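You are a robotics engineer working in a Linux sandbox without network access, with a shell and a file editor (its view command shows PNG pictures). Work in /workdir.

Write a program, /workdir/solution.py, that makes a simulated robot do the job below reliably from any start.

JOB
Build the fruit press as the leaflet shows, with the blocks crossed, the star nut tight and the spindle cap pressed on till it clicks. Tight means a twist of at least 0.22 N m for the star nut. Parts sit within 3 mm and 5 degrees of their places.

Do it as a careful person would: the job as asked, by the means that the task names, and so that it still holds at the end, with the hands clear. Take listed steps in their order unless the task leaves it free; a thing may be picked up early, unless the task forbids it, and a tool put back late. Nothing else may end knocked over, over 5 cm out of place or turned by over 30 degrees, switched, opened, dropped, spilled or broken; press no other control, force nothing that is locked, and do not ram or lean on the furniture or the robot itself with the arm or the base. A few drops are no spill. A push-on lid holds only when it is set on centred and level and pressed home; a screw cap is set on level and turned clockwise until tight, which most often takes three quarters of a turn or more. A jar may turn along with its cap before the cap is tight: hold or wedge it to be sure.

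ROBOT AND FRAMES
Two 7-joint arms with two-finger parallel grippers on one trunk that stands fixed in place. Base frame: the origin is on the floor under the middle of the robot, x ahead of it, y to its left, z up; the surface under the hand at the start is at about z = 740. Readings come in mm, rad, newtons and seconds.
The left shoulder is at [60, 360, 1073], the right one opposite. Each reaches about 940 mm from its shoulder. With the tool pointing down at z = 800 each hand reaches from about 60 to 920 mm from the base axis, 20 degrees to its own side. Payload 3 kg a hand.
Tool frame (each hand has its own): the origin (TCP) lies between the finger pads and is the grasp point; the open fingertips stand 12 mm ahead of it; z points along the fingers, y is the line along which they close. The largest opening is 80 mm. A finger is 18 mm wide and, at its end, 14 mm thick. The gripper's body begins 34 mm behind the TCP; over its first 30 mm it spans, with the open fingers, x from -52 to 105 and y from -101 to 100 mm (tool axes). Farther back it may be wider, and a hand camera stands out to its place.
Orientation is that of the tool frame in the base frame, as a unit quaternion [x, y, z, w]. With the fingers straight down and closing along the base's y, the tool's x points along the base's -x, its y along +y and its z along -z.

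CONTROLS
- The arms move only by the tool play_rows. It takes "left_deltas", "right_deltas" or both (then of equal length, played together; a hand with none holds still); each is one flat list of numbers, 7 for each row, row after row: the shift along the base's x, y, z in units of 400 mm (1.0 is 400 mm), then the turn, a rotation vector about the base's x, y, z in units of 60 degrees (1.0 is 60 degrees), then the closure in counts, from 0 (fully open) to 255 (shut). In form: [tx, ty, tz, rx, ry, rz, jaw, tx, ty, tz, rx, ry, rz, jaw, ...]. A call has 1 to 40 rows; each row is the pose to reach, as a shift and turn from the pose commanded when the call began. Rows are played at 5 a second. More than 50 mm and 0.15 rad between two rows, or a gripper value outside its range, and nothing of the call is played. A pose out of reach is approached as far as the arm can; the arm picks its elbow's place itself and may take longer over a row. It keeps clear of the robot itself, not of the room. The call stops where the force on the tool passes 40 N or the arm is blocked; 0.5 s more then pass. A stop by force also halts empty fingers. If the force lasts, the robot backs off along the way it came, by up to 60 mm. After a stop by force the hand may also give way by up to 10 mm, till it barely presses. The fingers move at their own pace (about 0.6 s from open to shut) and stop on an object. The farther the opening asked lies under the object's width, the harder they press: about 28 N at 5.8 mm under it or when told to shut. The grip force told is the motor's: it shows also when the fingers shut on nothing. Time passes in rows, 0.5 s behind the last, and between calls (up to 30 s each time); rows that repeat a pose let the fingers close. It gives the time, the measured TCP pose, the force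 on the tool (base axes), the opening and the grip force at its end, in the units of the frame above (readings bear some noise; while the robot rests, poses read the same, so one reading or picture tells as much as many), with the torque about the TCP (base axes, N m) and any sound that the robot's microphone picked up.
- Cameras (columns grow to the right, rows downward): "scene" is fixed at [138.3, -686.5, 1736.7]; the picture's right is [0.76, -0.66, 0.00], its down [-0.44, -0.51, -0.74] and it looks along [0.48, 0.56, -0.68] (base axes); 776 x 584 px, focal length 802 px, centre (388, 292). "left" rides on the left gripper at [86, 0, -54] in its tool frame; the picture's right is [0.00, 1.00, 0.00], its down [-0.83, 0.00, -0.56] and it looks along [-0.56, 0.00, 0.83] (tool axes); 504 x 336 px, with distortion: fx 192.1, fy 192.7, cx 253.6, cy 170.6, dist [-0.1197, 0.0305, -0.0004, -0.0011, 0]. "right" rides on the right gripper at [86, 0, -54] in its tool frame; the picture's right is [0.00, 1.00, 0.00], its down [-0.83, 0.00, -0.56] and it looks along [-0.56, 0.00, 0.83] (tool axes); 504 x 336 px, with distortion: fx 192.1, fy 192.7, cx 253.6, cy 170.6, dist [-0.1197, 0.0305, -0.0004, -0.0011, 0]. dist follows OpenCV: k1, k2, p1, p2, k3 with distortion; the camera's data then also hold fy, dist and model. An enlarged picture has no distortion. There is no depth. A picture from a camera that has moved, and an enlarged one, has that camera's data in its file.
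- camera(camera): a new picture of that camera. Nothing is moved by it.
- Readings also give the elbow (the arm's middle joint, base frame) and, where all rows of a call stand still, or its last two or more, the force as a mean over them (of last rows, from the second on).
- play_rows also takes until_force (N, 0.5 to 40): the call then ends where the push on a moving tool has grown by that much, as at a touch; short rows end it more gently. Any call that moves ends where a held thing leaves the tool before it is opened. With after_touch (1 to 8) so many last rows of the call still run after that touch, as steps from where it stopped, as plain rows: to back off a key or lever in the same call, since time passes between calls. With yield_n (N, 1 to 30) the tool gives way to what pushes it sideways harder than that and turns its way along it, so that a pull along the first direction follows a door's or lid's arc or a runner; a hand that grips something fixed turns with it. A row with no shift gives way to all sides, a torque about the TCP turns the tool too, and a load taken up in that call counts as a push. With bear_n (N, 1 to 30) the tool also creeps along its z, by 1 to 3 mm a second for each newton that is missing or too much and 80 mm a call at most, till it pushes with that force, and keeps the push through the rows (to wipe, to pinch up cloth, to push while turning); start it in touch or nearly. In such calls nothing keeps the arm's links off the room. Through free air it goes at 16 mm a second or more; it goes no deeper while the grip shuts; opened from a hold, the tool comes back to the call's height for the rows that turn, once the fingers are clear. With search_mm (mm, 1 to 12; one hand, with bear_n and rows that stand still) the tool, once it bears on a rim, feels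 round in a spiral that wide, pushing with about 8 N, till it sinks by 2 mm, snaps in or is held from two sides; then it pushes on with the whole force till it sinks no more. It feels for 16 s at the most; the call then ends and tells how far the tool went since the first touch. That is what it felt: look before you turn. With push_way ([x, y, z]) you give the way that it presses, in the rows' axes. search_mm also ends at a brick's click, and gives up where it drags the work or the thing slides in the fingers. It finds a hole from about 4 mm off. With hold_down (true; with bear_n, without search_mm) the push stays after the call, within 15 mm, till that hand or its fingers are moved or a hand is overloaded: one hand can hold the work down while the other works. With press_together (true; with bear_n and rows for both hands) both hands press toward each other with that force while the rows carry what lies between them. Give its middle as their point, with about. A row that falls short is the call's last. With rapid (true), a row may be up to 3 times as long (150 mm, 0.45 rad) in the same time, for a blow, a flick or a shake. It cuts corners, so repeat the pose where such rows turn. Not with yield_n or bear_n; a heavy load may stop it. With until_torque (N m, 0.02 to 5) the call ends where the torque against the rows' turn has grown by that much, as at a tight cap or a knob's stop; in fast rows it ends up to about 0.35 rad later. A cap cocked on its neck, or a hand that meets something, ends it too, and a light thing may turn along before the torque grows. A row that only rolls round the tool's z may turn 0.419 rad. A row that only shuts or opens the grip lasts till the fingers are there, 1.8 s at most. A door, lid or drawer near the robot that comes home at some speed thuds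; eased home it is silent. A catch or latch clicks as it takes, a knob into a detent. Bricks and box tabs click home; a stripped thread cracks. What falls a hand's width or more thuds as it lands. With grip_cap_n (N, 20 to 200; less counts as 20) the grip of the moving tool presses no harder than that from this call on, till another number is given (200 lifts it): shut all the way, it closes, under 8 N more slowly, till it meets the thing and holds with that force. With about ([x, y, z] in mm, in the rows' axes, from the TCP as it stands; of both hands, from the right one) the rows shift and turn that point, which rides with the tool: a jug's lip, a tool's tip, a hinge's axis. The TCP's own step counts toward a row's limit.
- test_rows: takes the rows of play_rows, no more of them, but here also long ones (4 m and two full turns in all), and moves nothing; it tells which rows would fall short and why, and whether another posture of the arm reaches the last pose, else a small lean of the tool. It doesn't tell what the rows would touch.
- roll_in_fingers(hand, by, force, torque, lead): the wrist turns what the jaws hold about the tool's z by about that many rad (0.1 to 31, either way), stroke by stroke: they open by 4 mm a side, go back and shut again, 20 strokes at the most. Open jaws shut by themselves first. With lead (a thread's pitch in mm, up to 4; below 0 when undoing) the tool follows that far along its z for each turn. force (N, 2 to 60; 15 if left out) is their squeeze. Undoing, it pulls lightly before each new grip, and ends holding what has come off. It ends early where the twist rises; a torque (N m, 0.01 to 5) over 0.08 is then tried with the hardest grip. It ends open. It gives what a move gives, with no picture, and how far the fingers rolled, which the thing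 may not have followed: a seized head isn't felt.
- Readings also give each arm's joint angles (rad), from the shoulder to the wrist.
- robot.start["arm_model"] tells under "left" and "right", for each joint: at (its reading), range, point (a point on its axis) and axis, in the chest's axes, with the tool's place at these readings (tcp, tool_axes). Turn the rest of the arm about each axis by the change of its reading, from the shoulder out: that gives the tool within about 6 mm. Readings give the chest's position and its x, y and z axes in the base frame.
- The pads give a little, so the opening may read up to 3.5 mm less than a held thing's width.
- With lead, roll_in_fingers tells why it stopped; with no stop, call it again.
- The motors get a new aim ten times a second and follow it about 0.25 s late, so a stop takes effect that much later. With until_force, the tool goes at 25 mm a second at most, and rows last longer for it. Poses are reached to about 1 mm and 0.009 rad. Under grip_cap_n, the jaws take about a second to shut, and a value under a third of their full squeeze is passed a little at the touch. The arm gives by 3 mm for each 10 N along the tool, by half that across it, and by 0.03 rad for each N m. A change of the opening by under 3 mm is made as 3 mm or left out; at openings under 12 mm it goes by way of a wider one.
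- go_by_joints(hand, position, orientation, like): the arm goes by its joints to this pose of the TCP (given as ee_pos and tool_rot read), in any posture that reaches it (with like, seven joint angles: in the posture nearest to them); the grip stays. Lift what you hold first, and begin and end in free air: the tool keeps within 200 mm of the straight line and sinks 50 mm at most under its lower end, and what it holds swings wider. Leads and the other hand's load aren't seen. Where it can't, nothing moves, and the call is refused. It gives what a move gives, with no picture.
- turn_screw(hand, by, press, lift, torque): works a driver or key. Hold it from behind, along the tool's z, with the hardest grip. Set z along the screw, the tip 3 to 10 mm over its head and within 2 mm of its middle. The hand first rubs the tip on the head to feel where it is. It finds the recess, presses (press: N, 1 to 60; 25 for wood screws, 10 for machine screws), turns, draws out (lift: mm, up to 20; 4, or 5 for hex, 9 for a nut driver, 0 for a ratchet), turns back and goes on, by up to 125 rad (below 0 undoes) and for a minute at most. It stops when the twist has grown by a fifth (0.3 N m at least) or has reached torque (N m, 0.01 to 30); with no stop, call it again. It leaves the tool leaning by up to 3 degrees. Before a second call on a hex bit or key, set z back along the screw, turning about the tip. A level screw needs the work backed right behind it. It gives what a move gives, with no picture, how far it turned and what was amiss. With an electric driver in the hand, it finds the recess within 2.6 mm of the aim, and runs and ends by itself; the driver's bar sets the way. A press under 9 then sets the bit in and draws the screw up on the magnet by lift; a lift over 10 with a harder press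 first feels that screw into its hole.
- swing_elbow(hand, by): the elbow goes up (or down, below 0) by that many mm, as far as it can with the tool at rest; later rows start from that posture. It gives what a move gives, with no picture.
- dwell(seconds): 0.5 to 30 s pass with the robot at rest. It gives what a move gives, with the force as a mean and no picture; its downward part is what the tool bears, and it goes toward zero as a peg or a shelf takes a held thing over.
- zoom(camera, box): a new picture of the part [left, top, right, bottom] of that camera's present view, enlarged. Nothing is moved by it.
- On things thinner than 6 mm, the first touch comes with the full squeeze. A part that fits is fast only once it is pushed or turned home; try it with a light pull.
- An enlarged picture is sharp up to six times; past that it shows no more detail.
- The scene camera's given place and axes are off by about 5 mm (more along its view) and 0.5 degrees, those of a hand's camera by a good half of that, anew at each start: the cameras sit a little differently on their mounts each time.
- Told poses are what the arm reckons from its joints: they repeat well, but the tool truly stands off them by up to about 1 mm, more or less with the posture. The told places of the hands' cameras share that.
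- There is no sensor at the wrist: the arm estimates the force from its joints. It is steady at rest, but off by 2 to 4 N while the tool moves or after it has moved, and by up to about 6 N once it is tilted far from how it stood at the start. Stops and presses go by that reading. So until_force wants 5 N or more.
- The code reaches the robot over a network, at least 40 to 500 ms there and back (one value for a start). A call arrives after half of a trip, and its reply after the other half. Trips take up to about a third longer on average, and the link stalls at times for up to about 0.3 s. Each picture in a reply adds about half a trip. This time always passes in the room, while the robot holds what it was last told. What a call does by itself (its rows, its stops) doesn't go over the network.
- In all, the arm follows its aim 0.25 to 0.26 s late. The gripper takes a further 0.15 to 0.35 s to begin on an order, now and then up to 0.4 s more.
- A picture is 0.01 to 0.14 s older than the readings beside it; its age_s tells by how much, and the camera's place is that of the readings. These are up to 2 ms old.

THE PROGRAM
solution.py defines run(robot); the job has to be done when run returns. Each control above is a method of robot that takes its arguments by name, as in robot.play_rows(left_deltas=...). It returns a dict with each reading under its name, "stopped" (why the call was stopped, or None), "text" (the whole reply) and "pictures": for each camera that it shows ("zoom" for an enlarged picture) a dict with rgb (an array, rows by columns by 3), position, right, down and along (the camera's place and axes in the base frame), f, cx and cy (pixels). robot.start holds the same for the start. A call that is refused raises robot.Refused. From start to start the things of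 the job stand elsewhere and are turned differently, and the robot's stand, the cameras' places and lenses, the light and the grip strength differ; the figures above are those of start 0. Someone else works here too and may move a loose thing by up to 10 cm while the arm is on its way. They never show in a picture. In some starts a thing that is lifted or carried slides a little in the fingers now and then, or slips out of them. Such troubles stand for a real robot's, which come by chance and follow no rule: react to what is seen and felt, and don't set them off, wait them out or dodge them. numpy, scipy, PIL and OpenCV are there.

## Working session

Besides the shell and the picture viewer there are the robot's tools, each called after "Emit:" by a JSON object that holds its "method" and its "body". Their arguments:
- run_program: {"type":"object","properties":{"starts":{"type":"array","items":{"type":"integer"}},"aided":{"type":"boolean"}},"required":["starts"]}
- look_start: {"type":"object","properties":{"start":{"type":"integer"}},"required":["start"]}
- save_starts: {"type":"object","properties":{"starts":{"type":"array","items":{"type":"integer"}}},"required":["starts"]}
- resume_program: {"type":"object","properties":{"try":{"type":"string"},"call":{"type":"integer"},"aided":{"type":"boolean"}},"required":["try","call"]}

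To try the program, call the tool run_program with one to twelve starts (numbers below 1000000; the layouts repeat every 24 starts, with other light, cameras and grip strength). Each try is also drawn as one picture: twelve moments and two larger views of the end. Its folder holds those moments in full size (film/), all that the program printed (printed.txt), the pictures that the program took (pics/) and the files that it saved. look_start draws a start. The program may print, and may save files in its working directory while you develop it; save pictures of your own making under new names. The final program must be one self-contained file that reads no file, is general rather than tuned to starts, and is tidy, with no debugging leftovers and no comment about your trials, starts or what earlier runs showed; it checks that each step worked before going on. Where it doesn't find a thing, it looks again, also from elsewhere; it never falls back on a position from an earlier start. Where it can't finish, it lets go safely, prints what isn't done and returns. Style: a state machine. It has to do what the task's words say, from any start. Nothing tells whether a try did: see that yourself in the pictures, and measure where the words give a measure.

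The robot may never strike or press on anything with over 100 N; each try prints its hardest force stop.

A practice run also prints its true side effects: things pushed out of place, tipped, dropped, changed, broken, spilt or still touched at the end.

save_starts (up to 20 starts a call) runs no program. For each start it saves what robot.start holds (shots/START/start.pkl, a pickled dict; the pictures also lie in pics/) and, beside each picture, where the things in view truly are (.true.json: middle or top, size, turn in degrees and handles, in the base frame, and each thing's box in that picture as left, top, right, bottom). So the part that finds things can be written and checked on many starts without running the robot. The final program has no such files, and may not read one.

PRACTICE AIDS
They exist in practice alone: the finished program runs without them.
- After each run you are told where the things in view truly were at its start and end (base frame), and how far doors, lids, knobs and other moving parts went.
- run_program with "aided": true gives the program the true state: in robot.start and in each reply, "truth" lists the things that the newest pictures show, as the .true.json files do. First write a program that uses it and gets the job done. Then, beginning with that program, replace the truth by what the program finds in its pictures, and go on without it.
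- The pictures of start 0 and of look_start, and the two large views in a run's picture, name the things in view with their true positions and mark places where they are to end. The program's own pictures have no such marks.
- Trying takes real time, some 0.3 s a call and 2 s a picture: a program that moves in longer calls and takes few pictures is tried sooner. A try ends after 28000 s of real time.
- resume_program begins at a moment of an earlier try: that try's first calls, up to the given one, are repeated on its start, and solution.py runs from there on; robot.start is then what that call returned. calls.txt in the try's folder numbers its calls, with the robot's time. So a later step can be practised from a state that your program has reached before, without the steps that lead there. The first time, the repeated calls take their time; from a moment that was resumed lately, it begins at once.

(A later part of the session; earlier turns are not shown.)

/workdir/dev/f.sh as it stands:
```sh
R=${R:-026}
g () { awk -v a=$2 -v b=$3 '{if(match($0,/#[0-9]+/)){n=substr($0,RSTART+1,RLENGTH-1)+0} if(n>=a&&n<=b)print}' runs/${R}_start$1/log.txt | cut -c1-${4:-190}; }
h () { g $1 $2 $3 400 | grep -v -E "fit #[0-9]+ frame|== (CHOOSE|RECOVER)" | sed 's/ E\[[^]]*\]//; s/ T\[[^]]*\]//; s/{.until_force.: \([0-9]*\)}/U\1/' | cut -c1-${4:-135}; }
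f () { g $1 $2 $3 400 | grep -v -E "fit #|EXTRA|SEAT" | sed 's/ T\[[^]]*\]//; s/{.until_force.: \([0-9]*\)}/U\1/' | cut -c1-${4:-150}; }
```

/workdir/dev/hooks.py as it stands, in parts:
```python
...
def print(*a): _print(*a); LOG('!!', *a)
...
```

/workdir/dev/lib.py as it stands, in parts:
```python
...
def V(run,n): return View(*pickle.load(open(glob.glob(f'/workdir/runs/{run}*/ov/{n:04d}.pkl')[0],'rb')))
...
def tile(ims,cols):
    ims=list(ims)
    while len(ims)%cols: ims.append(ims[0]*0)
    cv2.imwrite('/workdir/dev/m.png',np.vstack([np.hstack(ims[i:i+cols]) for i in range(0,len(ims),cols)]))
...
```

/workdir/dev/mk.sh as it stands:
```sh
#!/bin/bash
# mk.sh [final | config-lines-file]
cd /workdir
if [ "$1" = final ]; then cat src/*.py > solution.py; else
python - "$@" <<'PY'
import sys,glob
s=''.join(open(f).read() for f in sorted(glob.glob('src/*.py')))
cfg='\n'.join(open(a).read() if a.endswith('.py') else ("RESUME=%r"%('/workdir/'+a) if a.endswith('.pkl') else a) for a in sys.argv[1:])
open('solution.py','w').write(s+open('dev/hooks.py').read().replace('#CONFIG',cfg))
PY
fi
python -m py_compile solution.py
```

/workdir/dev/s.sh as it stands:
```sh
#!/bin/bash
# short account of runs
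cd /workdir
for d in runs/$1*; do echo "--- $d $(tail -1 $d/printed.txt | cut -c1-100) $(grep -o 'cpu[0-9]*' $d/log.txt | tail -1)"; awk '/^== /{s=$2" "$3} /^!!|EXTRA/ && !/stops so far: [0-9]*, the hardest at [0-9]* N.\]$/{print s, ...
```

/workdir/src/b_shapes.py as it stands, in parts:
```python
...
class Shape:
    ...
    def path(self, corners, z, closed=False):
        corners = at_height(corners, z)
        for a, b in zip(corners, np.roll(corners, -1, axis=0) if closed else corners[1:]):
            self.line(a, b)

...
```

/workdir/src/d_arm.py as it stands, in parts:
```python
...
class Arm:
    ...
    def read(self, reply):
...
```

```bash
cd /workdir; dev/s.sh 040 22 | grep -v -E "SLID|heard: snap|is built|cap is not there" | sed 's/stopped on its way: stopped in row . (.*hand)//; s/; the commanded.*//' | cut -c1-120; R=040; . dev/f.sh; n=$(grep -B30 "the stave doesn't go in" runs/040_start90/log.txt | grep -o "== INSERT #[0-9]*" | tail -1 | grep -o "[0-9]*"); f 90 $n $((n+45)) 135 | sed 's/ E\[.*Q\[[^]]*\]//'
```

```text
--- runs/040_start83 built 18 calls 735 t 1448.7 cpu180
INSERT #92 !! insert: the frame doesn't show where it was
--- runs/040_start84 built 18 calls 885 t 1724.6 cpu282
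PICK #77 !! pick: the right arm : the held thing left the tool
GAUGE #154 !! GAUGED (-1.8 -0.6 5.5|0.2 0.4 0.1) step 2
GAUGE #342 !! GAUGED (0.0 0.0 0.0|-0.0 -0.0 0.0) step 3
GAUGE #402 !! GAUGED (-5.7 0.3 5.6|-0.2 -2.2 -0.0) step 12
PICK #576 !! pick: the star nut doesn't show where it was
PICK #768 !! pick: the spindle cap doesn't show where it was
--- runs/040_start86 built 18 calls 832 t 1924.7 cpu230
PICK #448 !! pick: the right arm : the held thing left the tool
PICK #534 !! pick: the washer doesn't show where it was
EXAMINE #541 !! examine: the washer is not there
PICK #602 !! pick: the star nut doesn't show where it was
--- runs/040_start87 built 18 calls 829 t 1511.5 cpu206
GAUGE #125 !! GAUGED (-2.2 0.4 6.0|0.1 -0.5 0.0) step 2
GAUGE #188 !! GAUGED (-2.8 -0.8 4.0|0.1 -3.2 -0.0) step 1
GAUGE #474 !! GAUGED (0.0 0.0 0.0|-0.0 -0.0 -0.0) step 7
GAUGE #545 !! GAUGED (-0.4 -0.2 1.8|-0.1 -4.0 0.2) step 14
INSERT #602 !! insert: the left arm : the held thing left the tool
--- runs/040_start88 built 18 calls 811 t 1488.1 cpu267
GAUGE #175 !! GAUGED (-2.8 0.3 6.4|0.3 0.0 0.2) step 1
INSERT #256 !! insert: the left arm : the held thing left the tool
--- runs/040_start89 built 18 calls 826 t 1635.5 cpu290
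CALIBRATE #15 !! calibrate: the frame doesn't show where it was
--- runs/040_start90 built 18 calls 782 t 1534.2 cpu198
GAUGE #227 !! GAUGED (-0.8 0.4 2.2|-0.0 0.1 0.0) step 9
GAUGE #235 !! GAUGED (1.9 0.1 -3.5|0.0 -0.1 -0.0) step 10
INSERT #315 !! insert: the stave doesn't go in
GAUGE #338 !! GAUGED (-6.7 -0.2 10.2|-0.1 -1.2 -0.0) step 3
PICK #576 !! pick: the star nut doesn't show where it was
--- runs/040_start91 built 18 calls 774 t 1371.5 cpu207
GAUGE #261 !! GAUGED (0.0 0.0 0.0|0.0 -0.0 -0.0) step 5
GAUGE #432 !! GAUGED (0.0 -0.0 0.0|0.0 -0.0 -0.0) step 12
GAUGE #444 !! GAUGED (0.0 -0.0 0.0|0.0 -0.0 -0.0) step 12
PICK #569 !! pick: the star nut doesn't show where it was
--- runs/040_start92 built 17 calls 1439 t 2611.0 cpu370
PICK #86 !! pick: the right arm : the held thing left the tool
GAUGE #338 !! GAUGED (-3.6 0.0 1.4|-0.3 0.2 -0.0) step 8
INSERT #444 !! insert: the stave doesn't go in
GAUGE #468 !! GAUGED (-6.8 0.0 9.8|0.3 -1.9 0.3) step 7
INSERT #530 !! insert: the right arm : the held thing left the tool
INSERT #623     EXTRA ['heard: thud']
INSERT #623 !! insert: the left arm : the held thing left the tool
GAUGE #686 !! GAUGED (-1.9 -0.4 6.3|0.0 -0.9 -0.2) step 16
PICK #845 !! pick: the spindle cap lies otherwise than it seemed
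--- runs/040_start93 built 18 calls 812 t 1446.5 cpu183
GAUGE #142 !! GAUGED (-2.6 0.7 6.0|0.4 -0.1 -0.2) step 2
GAUGE #206 !! GAUGED (-2.0 -0.2 5.1|0.1 -0.5 -0.1) step 1
GAUGE #250 !! GAUGED (0.0 0.0 0.0|-0.0 0.0 -0.0) step 4
GAUGE #331 !! GAUGED (0.0 -0.0 -0.0|-0.0 0.0 -0.0) step 10
GAUGE #398 !! GAUGED (0.0 0.0 0.0|-0.0 0.0 -0.0) step 11
--- runs/040_start94 built 18 calls 766 t 1361.7 cpu163
PICK #718 !! pick: the spindle cap doesn't show where it was
--- runs/040_start95 built 18 calls 893 t 1902.4 cpu289
CALIBRATE #16 !! calibrate: the frame doesn't show where it was
GAUGE #161 !! GAUGED (-2.8 -0.3 5.1|0.2 0.6 -0.1) step 2
INSERT #598     EXTRA ['heard: thud']
INSERT #598 !! insert: the left arm : the held thing left the tool
  #46 t120 l rows 9  -> [761.6, 105.0, 997.7] F[-0.5, -0.3, -0.5] w80.0 g0  
   mount ['(-1.5 -4.5 -4.4|-0.0 0.5 -0.1)', '(1.7 0.6 -0.5|0.2 0.0 0.2)'] frame (759.9 110.5 740.0|0.0 0.0 -90.3)
== SURVEY #47 t120 cpu50
  #48 t125 l rows 9  -> [717.2, 190.0, 1010.5] F[-0.2, -1.1, 0.5] w80.0 g0  
  #49 t128 l rows 9  -> [672.2, 274.0, 1024.3] F[-0.5, -2.0, 1.4] w80.0 g0  
  #50 t130 l rows 8  -> [633.2, 349.3, 1035.2] F[0.5, -2.3, 0.8] w80.0 g0  
  #51 t133 l rows 8  -> [594.4, 423.1, 1046.5] F[0.2, -3.7, 0.2] w80.0 g0  
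  #53 t135 l rows 8  -> [594.4, 153.1, 1046.8] F[-1.1, -1.5, 0.3] w80.0 g0  
  #55 t137 l rows 2  -> [594.6, 153.3, 1059.8] F[-1.6, -2.3, -1.2] w80.0 g0  
  #56 go_by_joints {'hand': 'left', 'position': array([ 430.07,  419.68, 1060.02]), 'orientation': array([ 0.71,  0.71, -0.  ,  0.  ]), 'like': array(
  #57 t141 r rows 8  -> [518.8, -249.4, 1052.8] F[-0.7, 1.5, -2.2] w80.0 g0  
  #58 t143 r rows 7  -> [594.6, -104.2, 1047.3] F[-0.4, 1.0, -1.2] w80.0 g0  
  #60 t146 r rows 8  -> [594.7, -355.6, 1047.8] F[-0.3, 2.7, -0.9] w80.0 g0  
  #62 t164 r rows 2  -> [594.8, -355.2, 1060.4] F[-0.3, 1.5, -1.0] w80.0 g0  
  #63 go_by_joints {'hand': 'right', 'position': array([ 430.17, -418.6 , 1060.47]), 'orientation': array([-0.71,  0.71,  0.  ,  0.  ]), 'like': array
  #64 t169 l rows 8  -> [588.9, 421.5, 1053.1] F[-1.0, -1.6, 2.4] w80.0 g0  
  #65 t171 l rows 7  -> [724.2, 423.6, 1046.9] F[-0.3, -2.4, 2.0] w80.0 g0  
  #67 t174 l rows 8  -> [725.3, 153.3, 1047.0] F[-0.8, -1.1, 1.6] w80.0 g0  
   found [('frame', [760, 110, 740]), ('rack', [783, 389, 750]), ('drain plate', [819, -113, 742]), ('half plate', [740, -239, 742]), ('half plate', [
== CHOOSE #68 t174 cpu67
== PICK #68 t174 cpu67 frame right grip 2 (759.9 110.5 740.0|0.0 0.0 -90.3) -> (629.9 68.5 740.0|0.0 0.0 -90.3) cost 1.1
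  #69 t176 l rows 2  -> [725.1, 153.5, 1060.3] F[-1.7, -3.4, -0.7] w80.0 g0  
  #70 go_by_joints {'hand': 'left', 'position': array([ 430.6 ,  420.04, 1060.03]), 'orientation': array([ 0.71,  0.71, -0.  ,  0.  ]), 'like': array(
  #71 t181 r rows 9  -> [526.5, -240.5, 1007.9] F[-1.0, 0.6, -1.4] w25.4 g0  
  #72 t184 r rows 9  -> [623.0, -63.0, 954.0] F[-0.2, 0.5, -1.7] w25.4 g0  
  #73 t186 r rows 8  -> [705.6, 92.5, 908.3] F[0.6, -0.4, 0.0] w25.4 g0  
  #74 t187 r rows 2  -> [707.3, 92.6, 907.2] F[0.4, -0.9, 0.8] w25.4 g0  
  #76 t192 r rows 2 U10 -> [707.0, 91.6, 907.5] F[0.6, -0.4, 1.4] w25.4 g0  
  #78 t194 r rows 2  -> [706.6, 90.5, 907.5] F[-0.1, -1.4, 2.0] w25.4 g0  
  #79 t198 r rows 17 U8 -> [707.4, 90.2, 846.9] F[-1.3, -0.5, 1.5] w25.4 g0  
  #81 t200 r rows 2  -> [707.3, 90.0, 848.2] F[-1.8, -0.8, 1.0] w25.4 g0  
  #82 t202 r rows 3  -> [707.1, 89.9, 848.2] F[-2.0, -1.1, 0.8] w13.3 g44  
== SLIDE #82 t202 cpu72
  #83 t211 r rows 40 {'grip_cap_n': 26} -> [640.9, 69.6, 852.7] F[5.7, -0.7, -9.6] w13.3 g26  
  #84 t219 r rows 37 {'grip_cap_n': 26} -> [580.0, 51.3, 856.6] F[0.3, -0.7, 11.9] w13.3 g27  
  #85 t221 r rows 3  -> [580.0, 51.3, 856.6] F[-0.3, -0.5, -0.3] w25.1 g0  
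  #86 t223 r rows 8 {'grip_cap_n': 200} -> [578.1, 50.8, 949.5] F[-1.0, -0.3, -0.4] w25.1 g0  
== CHOOSE #87 t223 cpu74
== PICK #87 t223 cpu74 drain plate right grip 0 (819.3 -113.3 742.0|-0.0 -0.0 160.0) -> (0.0 0.0 59.5|0.0 0.0 -130.0) cost 0.8
  #88 t226 r rows 2  -> [577.8, 51.4, 954.5] F[-1.5, 0.6, 0.0] w35.3 g0  
  #89 t229 r rows 9  -> [635.8, 9.3, 954.3] F[-0.9, -0.1, -0.1] w35.3 g0  
  #90 t231 r rows 9  -> [632.8, -61.9, 955.1] F[-1.5, 1.8, -2.6] w35.3 g0  
  #91 t234 r rows 9  -> [757.0, -70.1, 955.3] F[-2.2, 2.5, -1.9] w35.3 g0  
  #92 t236 r rows 9  -> [816.1, -110.6, 954.7] F[-0.6, 0.1, 0.1] w35.3 g0  
  #93 t238 r rows 5  -> [816.9, -110.3, 822.5] F[-1.0, 1.0, -0.4] w35.3 g0  
  #95 t242 r rows 10 U10 -> [814.0, -110.8, 782.3] F[-1.2, 1.9, -0.2] w35.3 g0  
  #97 t244 r rows 6 U8 -> [814.9, -110.7, 764.5] F[-1.7, 1.7, -0.3] w35.3 g0  
  #99 t246 r rows 3  -> [815.0, -110.8, 764.6] F[-1.8, 1.4, -0.5] w24.2 g44  
  #100 t248 r rows 5  -> [815.2, -111.2, 790.7] F[-0.7, 0.1, -1.1] w24.2 g44  
== INSERT #100 t248 cpu75
  #101 t250 r rows 6  -> [814.7, -110.9, 970.4] F[-1.0, 0.7, -1.5] w24.2 g44  
  #102 t252 r rows 8  -> [631.7, 72.5, 973.9] F[-1.3, 1.5, -0.7] w24.2 g44  
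  #104 t254 r rows 2  -> [609.2, 94.4, 974.4] F[-1.0, 1.5, -2.8] w24.2 g44  
  #106 t255 r rows 2  -> [630.6, 72.6, 973.6] F[-0.8, 2.5, -2.4] w24.2 g44  
  #107 t257 r rows 6 U9 -> [630.4, 72.9, 949.3] F[0.1, 1.4, -2.2] w24.2 g44  
  #109 t260 r rows 9 U9 -> [631.0, 73.0, 941.2] F[-0.4, 2.3, -1.0] w24.2 g44  
  #110 t266 r rows 24 U9 -> [631.1, 72.9, 851.0] F[-1.8, 1.8, -1.1] w24.2 g44  
   LETGO drain plate (-0.2 -0.5 31.5|-0.1 -0.0 0.1) roll -1.02 -1.54 stretch 616
  #111 t267 r rows 3  -> [631.1, 72.9, 851.1] F[-1.7, 1.7, -0.2] w35.3 g0  
== VERIFY #111 t267 cpu76
  #112 t269 r rows 4  -> [630.5, 72.7, 954.2] F[-1.8, 1.6, -1.2] w35.3 g0  
  #113 t271 r rows 6  -> [637.5, 66.7, 958.7] F[-1.7, 1.0, -2.7] w35.3 g0  
== CHOOSE #114 t271 cpu76
== PICK #114 t271 cpu76 half plate right grip 0 (739.6 -238.9 742.0|-0.0 -0.0 -92.0) -> (0.0 0.0 63.5|-0.0 0.0 180.0) cost 2.3
  #115 t274 r rows 8  -> [683.6, -46.1, 956.7] F[-0.4, 1.5, -1.2] w27.3 g0  
  #116 t276 r rows 7  -> [723.7, -141.8, 954.5] F[-0.5, 1.8, -0.9] w27.3 g0  
  #117 t278 r rows 7  -> [763.4, -238.6, 952.8] F[-0.6, 0.0, -0.3] w27.3 g0  
  #118 t280 r rows 4  -> [763.1, -238.9, 849.4] F[-1.8, 0.0, -1.4] w27.3 g0  
  #120 t289 r rows 10 U10 -> [762.6, -236.8, 808.2] F[-0.8, 1.4, -1.6] w27.3 g0  
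  #122 t290 r rows 2  -> [761.6, -237.6, 807.8] F[-1.0, 2.5, -2.0] w27.3 g0  
  #123 t292 r rows 6 U8 -> [761.4, -237.1, 790.2] F[-1.0, 1.3, -0.8] w27.3 g0  
  #125 t294 r rows 3  -> [761.7, -236.7, 790.6] F[-0.5, 1.4, 0.2] w21.1 g44  
  #126 t296 r rows 5  -> [760.9, -236.7, 816.2] F[0.5, 1.3, -1.8] w21.1 g44  
== INSERT #126 t296 cpu82
  #127 t298 r rows 6  -> [761.4, -236.6, 997.4] F[-0.3, 0.5, -2.7] w21.1 g44  
  #128 t300 r rows 8  -> [718.7, -150.9, 997.6] F[-0.9, -0.9, -0.9] w21.1 g44  
  #129 t303 r rows 7  -> [681.9, -75.0, 996.2] F[-0.6, 0.6, -1.6] w21.1 g44  
  #130 t305 r rows 7  -> [645.1, -3.0, 996.7] F[-1.3, 0.2, -1.7] w21.1 g44  
  #131 t307 r rows 7  -> [609.6, 71.7, 996.7] F[0.2, -1.2, -0.4] w21.1 g44  
  #132 t308 r rows 3  -> [609.0, 71.6, 927.8] F[-1.4, 0.8, -1.8] w21.1 g44  
  #134 t311 r rows 6 U9 -> [609.2, 71.5, 904.3] F[-1.1, 1.9, -1.6] w21.1 g44  
```

```bash
cd /workdir; python - <<'E'
import glob,re,collections,os
C=collections.defaultdict(list);N=0
for d in sorted(glob.glob('runs/02[6-9]_*')+glob.glob('runs/03*_*')+glob.glob('runs/040_*')):
    if not os.path.exists(d+'/log.txt'): continue
    L=open(d+'/log.txt').read().split('\n');kind=None;N+=1
    for i,l in enumerate(L):
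        m=re.match(r'== PICK #\d+ \S+ \S+ (.*?) (left|right) grip',l)
        if m: kind=m[1]
        if l.startswith('!!') and ('left the tool' in l or 'left the jaws' in l):
            near='\n'.join(L[i-4:i+4]);z=re.findall(r'-> \[([^]]*)\]','\n'.join(L[i-4:i]))
            C[kind,l.split(':')[0][3:]].append(d[5:8]+'/'+d[14:]+('*' if 'thud' in near else '')+(':%.0f'%float(z[-1].split(',')[2]) if z else ''))
print(N)
for k in sorted(C,key=str): print(k,' '.join(C[k]))
E
```

```text
88
('block', 'gauge') 038/63*:1072
('block', 'insert') 029/46*:971 031/46:947 038/63*:969 040/92:929
('block', 'pick') 029/45:791 033/59:792 040/86:792
('drain plate', 'insert') 033/57*:976
('drain plate', 'pick') 040/84:791 040/92:789
('half plate', 'insert') 027/19*:1010 033/51:964 033/59:965 033/59:950 038/63*:996
('half plate', 'pick') 029/40:816 039/81:816
('half plate', 'set_down') 027/16:828 029/43:844 033/49:841 033/56:845
('spindle cap', 'insert') 038/62*:967
('star nut', 'insert') 038/60:934 040/87:906
('stave', 'gauge') 033/59*:1028
('stave', 'insert') 029/38*:958 033/52*:983 033/56*:982 033/57*:1027 038/60*:1027 038/64*:964 038/68:956 038/68*:983 038/68*:982 039/85*:984 040/88:970
('stave', 'pick') 029/38:853 033/57:853 038/65:854 039/73:853 039/73:853 039/81:853
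('washer', 'insert') 027/14:897 038/60*:966 040/92*:926 040/95*:968
('washer', 'pick') 033/51:795 038/61:774
```

```bash
cd /workdir; for r in 027_start19 033_start51 033_start57 033_start59 038_start63 038_start60 040_start87; do echo "-- $r: $(tail -2 runs/$r/printed.txt | head -1 | cut -c1-110)"; grep -E "^(== PICK|!! (ins|pick|gau|exa|no |veri)|   examined)" runs/$r/log.txt | grep -A4 -B1 -E "^!! insert.*left the tool" | grep -A5 -E "PICK.*(half plate|drain|star nut)" | cut -c1-125 | head -9; done; grep -n -A22 "^def half_plate_shape" src/b_shapes.py;  grep -n -A18 "^def nut_shape" src/b_shapes.py; grep -n -A14 "^def drain_shape" src/b_shapes.py
```

```text
-- 027_start19: Not done: a half plate is not in place; a stave is not in place; a stave is not in place; a stave is not in pl
== PICK #144 t279 cpu77 half plate right grip 0 (726.9 -329.1 742.0|-0.0 0.0 -90.1) -> (0.0 0.0 63.5|0.0 -0.0 180.0) cost 2.0
!! insert: the right arm stopped on its way: stopped in row 4 (right hand): the held thing left the tool; the commanded pose 
== PICK #224 t402 cpu109 half plate right grip 12 (806.9 -328.6 742.0|-0.0 0.0 -89.9) -> (740.0 -320.0 742.0|-0.0 -0.0 -150.0
== PICK #243 t451 cpu115 half plate right grip 0 (741.1 -319.6 744.8|-0.0 0.0 -149.8) -> (0.0 0.0 63.5|0.0 0.0 180.0) cost 2.
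!! no half plate is in sight
!! no half plate is in sight
-- 033_start51: The fruit press is built.
== PICK #129 t306 cpu78 half plate right grip 0 (725.1 -381.2 742.0|-0.0 -0.0 -93.9) -> (-0.0 0.0 63.5|0.0 0.0 180.0) cost 2.
!! insert: the right arm stopped on its way: stopped in row 5 (right hand): the held thing left the tool; the commanded pose 
   examined (729.5 -382.1 743.3|-0.5 0.4 -88.8)
== PICK #165 t379 cpu107 half plate right grip 0 (729.5 -382.1 743.3|-0.5 0.4 -88.8) -> (-0.0 0.0 63.5|0.0 0.0 180.0) cost 2.
== PICK #189 t448 cpu115 half plate right grip 12 (805.6 -386.3 742.0|-0.0 -0.0 -94.0) -> (660.0 -360.0 742.0|-0.0 -0.0 -150.
== PICK #209 t489 cpu122 half plate right grip 0 (660.2 -359.1 742.9|-0.0 -0.0 -150.7) -> (0.0 -0.0 63.5|0.0 -0.0 -0.0) cost 
-- 033_start57: Not done: 1 x stave not in place; 2 x block not in place; 1 x washer not in place; 1 x star nut not in place; 
== PICK #109 t253 cpu85 drain plate right grip 0 (799.3 -264.9 742.0|-0.0 -0.0 150.0) -> (0.0 -0.0 59.5|-0.0 -0.0 -130.0) cos
!! insert: the right arm stopped on its way: stopped in row 6 (right hand): the held thing left the tool; the commanded pose 
   examined (724.4 -132.2 740.0|-0.1 -0.6 -66.0)
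== PICK #148 t310 cpu95 drain plate right grip 0 (724.4 -132.2 740.0|-0.1 -0.6 -66.0) -> (0.0 -0.0 59.5|-0.0 -0.0 -130.0) cos
== PICK #176 t360 cpu97 half plate right grip 0 (723.4 -392.4 742.0|-0.0 0.0 -90.5) -> (-0.0 0.0 63.5|-0.0 0.0 180.0) cost 2.
== PICK #202 t409 cpu105 half plate right grip 12 (804.1 -392.8 742.0|-0.0 -0.0 -90.4) -> (660.0 -380.0 742.0|-0.0 -0.0 -150.
--
== PICK #374 t674 cpu132 stave left grip 0 (820.7 238.7 750.0|-0.0 0.0 179.8) -> (45.8 -33.3 59.5|0.0 0.0 -126.0) cost 0.9
!! insert: the left arm stopped on its way: stopped in row 6 (left hand): the held thing left the tool; the commanded pose is
-- 033_start59: Not done: 1 x washer not in place; 1 x star nut not in place; 1 x spindle cap not in place; the star nut is no
== PICK #109 t260 cpu71 half plate right grip 0 (745.5 -280.4 742.0|-0.0 0.0 -89.0) -> (0.0 0.0 63.5|0.0 -0.0 180.0) cost 2.4
!! insert: the right arm stopped on its way: stopped in row 5 (right hand): the held thing left the tool; the commanded pose 
   examined (737.9 -284.1 744.1|-1.0 0.2 -86.5)
== PICK #145 t330 cpu102 half plate right grip 0 (737.9 -284.1 744.1|-1.0 0.2 -86.5) -> (0.0 0.0 63.5|0.0 -0.0 180.0) cost 2.
!! insert: the right arm stopped on its way: stopped in row 4 (right hand): the held thing left the tool; the commanded pose 
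   examined (719.3 -284.1 743.9|-0.9 0.1 -68.9)
== PICK #181 t416 cpu130 half plate right grip 0 (719.3 -284.1 743.9|-0.9 0.1 -68.9) -> (0.0 0.0 63.5|0.0 -0.0 180.0) cost 2.
!! no hand can bring a half plate to its place
   examined (824.2 -277.1 743.8|-0.6 0.4 -88.4)
-- 038_start63: The fruit press is built.
== PICK #122 t285 cpu96 half plate right grip 0 (734.0 -240.8 742.0|-0.0 0.0 -87.7) -> (-0.0 0.0 63.5|-0.0 0.0 180.0) cost 2.
!! insert: the right arm stopped on its way: stopped in row 6 (right hand): the held thing left the tool; the commanded pose 
   examined (695.7 -227.2 743.4|0.0 0.7 -114.3)
== PICK #159 t353 cpu128 half plate right grip 0 (695.7 -227.2 743.4|0.0 0.7 -114.3) -> (-0.0 0.0 63.5|-0.0 0.0 180.0) cost 2
== PICK #186 t420 cpu138 half plate right grip 12 (815.0 -237.3 742.0|0.0 0.0 -87.7) -> (680.0 -240.0 742.0|0.0 0.0 60.0) cos
== PICK #208 t467 cpu147 half plate right grip 0 (680.1 -240.2 742.8|-0.0 -0.0 59.8) -> (0.0 0.0 63.5|0.0 -0.0 0.0) cost 2.5
--
== PICK #529 t992 cpu189 block right grip 0 (703.0 -113.9 742.0|-0.0 0.0 -87.5) -> (-0.0 0.0 128.0|0.0 0.0 180.0) cost 1.3
!! insert: the right arm stopped on its way: stopped in row 6 (right hand): the held thing left the tool; the commanded pose 
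-- 038_start60: The fruit press is built.
== PICK #687 t1548 cpu302 star nut left grip 5 (537.2 185.3 742.0|-0.0 -0.0 123.0) -> (640.0 220.0 750.0|-0.0 -0.0 -150.0) co
!! pick: the star nut doesn't show where it was
--
== PICK #717 t1660 cpu371 star nut left grip 2 (619.7 220.5 751.4|-0.0 -0.0 -120.5) -> (0.0 -0.0 167.0|0.0 0.0 -0.0) cost 0.0
!! insert: the left arm stopped on its way: stopped in row 5 (left hand): the held thing left the tool; the commanded pose is
   examined (620.7 220.2 750.7|-0.3 -0.1 -120.9)
== PICK #754 t1743 cpu405 star nut left grip 2 (620.7 220.2 750.7|-0.3 -0.1 -120.9) -> (0.0 -0.0 167.0|0.0 0.0 -0.0) cost 0.0
== PICK #917 t2157 cpu419 spindle cap left grip 3 (851.6 165.3 742.0|0.0 0.0 -180.0) -> (-0.0 0.0 178.0|0.0 0.0 -30.0) cost 1
!! pick: the spindle cap doesn't show where it was
-- 040_start87: The fruit press is built.
== PICK #592 t1030 cpu152 star nut left grip 3 (909.3 467.6 742.0|-0.0 -0.0 161.3) -> (0.0 -0.0 167.0|-0.0 -0.0 0.0) cost 3.1
!! insert: the left arm stopped on its way: stopped in row 4 (left hand): the held thing left the tool; the commanded pose is
   examined (910.9 467.5 740.5|-0.0 -0.0 161.5)
== PICK #627 t1096 cpu192 star nut left grip 3 (910.9 467.5 740.5|-0.0 -0.0 161.5) -> (0.0 -0.0 167.0|-0.0 -0.0 0.0) cost 3.1
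== PICK #795 t1459 cpu202 spindle cap left grip 3 (861.8 575.2 742.0|-0.0 -0.0 -160.0) -> (0.0 0.0 178.0|0.0 -0.0 -30.0) cost
166:def half_plate_shape():
167-    """The origin is the middle of the notch; the post stands along +y."""
168-    shape, outer, notch, thick = Shape(), 47.9, 14.4, 11.9
169-    for z in (0, thick):
170-        shape.arc(outer, z, 0.04, PI - 0.04)
171-        shape.arc(notch, z, 0.12, PI - 0.12)
172-        for sense in (-1, 1):
173-            shape.path([(sense * notch, 1.5), (sense * outer, 1.5)], z)
174-    shape.fill_ring(notch, outer, 0, thick, 12, 0.04, PI - 0.04)
175-    shape.prism(rectangle(-10.9, 10.9, 16.2, 44.4), thick, 46)
176-    return shape
177-
178-
179-def stave_shape():
180-    shape = Shape(gap=1.0)
181-    shape.rounded_prism(octagon(14.05, 4.05, 1.5), 0, 80, 1.5)
182-    return shape
183-
184-
185-def block_shape():
186-    shape = Shape()
187-    shape.prism(rectangle(-43, 43, -15, 15), 0, 18)
188-    shape.gap = 1.5
200:def nut_shape():
201-    shape = Shape(gap=1.5)
202-    shape.tube(7.4, 14.0, 0, 18)
203-    for angle in (0, PI / 2):
204-        shape.rounded_prism(turned(octagon(29.0, 6.5, 2.25), angle), 2.4, 17.4, 2.25)
205-    return shape
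206-
207-
208-def cap_shape():
209-    shape = Shape(gap=1.5)
210-    for z in (0, 14):
211-        shape.arc(11.1, z)
212-    shape.arc(7.5, 0)
213-    shape.barrels.append((11.1, 0, 14))
214-    shape.fill(circle(11.1, 16), 0, 14)
215-    shape.fill(circle(6, 8), 14, 17)
216-    return shape
217-
218-
154:def drain_shape():
155-    shape = Shape(gap=4.0)
156-    shape.arc(48, 4)
157-    shape.fill(circle(48, 24), 0, 4)
158-    shape.gap = 1.5
159-    shape.arc(12.9, 19)
160-    shape.arc(7.7, 19)
161-    shape.barrels.append((12.9, 4, 19))
162-    shape.fill_ring(7.7, 12.9, 4, 19)
163-    return shape
164-
165-
166-def half_plate_shape():
167-    """The origin is the middle of the notch; the post stands along +y."""
168-    shape, outer, notch, thick = Shape(), 47.9, 14.4, 11.9
```

```bash
cd /workdir/dev; export OMP_NUM_THREADS=1 OPENBLAS_NUM_THREADS=1; python - <<'E'
from lib import *
run='027_start19';ims=[]
ks=sorted(int(os.path.basename(g)[:4]) for g in glob.glob(f'/workdir/runs/{run}/ov/*.pkl'))
for k in [k for k in ks if k>160]:
    v=V(run,k)
    if v.camera[1,3]<-250 and v.camera[2,3]>1000 and len(ims)<4: ims.append(cv2.resize(np.ascontiguousarray(v.picture['rgb'][...,::-1]),(630,420)))
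tile(ims,2)
E
```

```text
(no output)
```

View /workdir/dev/m.png

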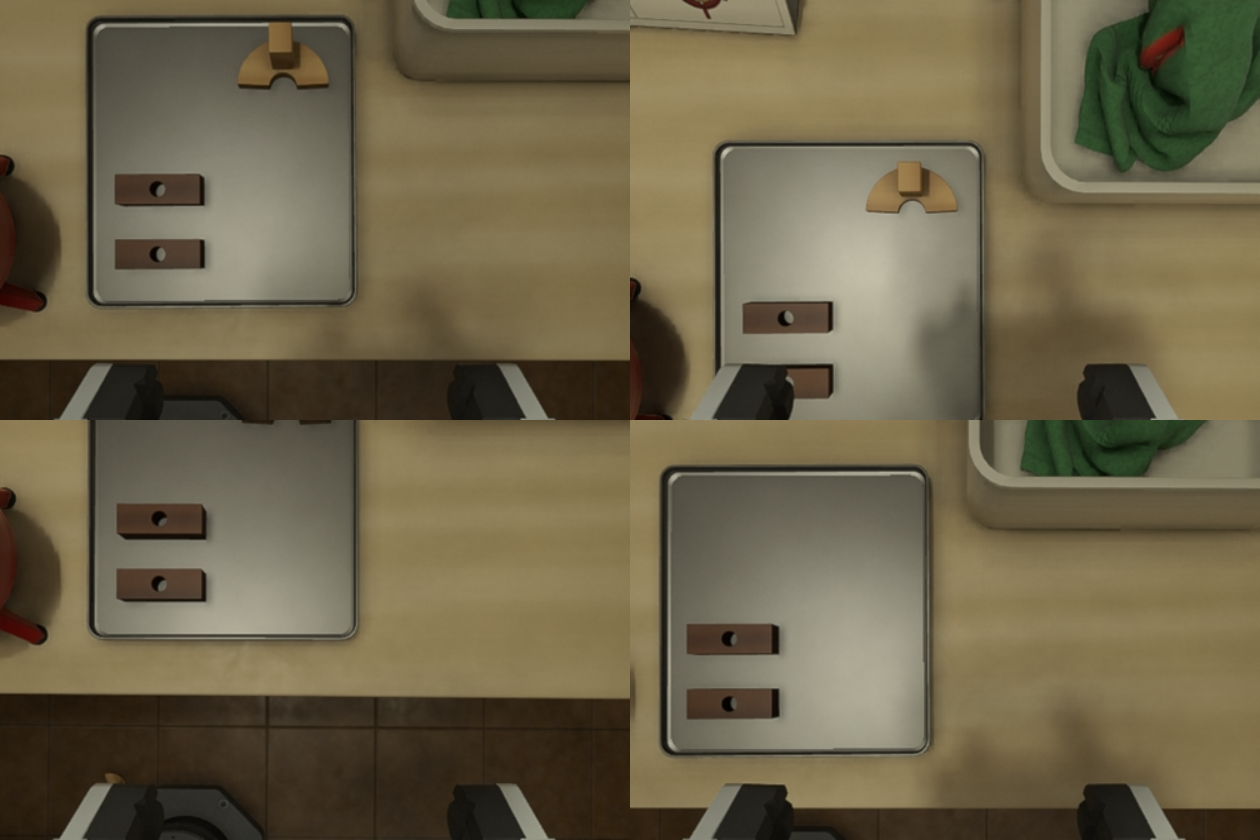

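```bash
cd /workdir; dev/mk.sh
```

```text
(no output)
```

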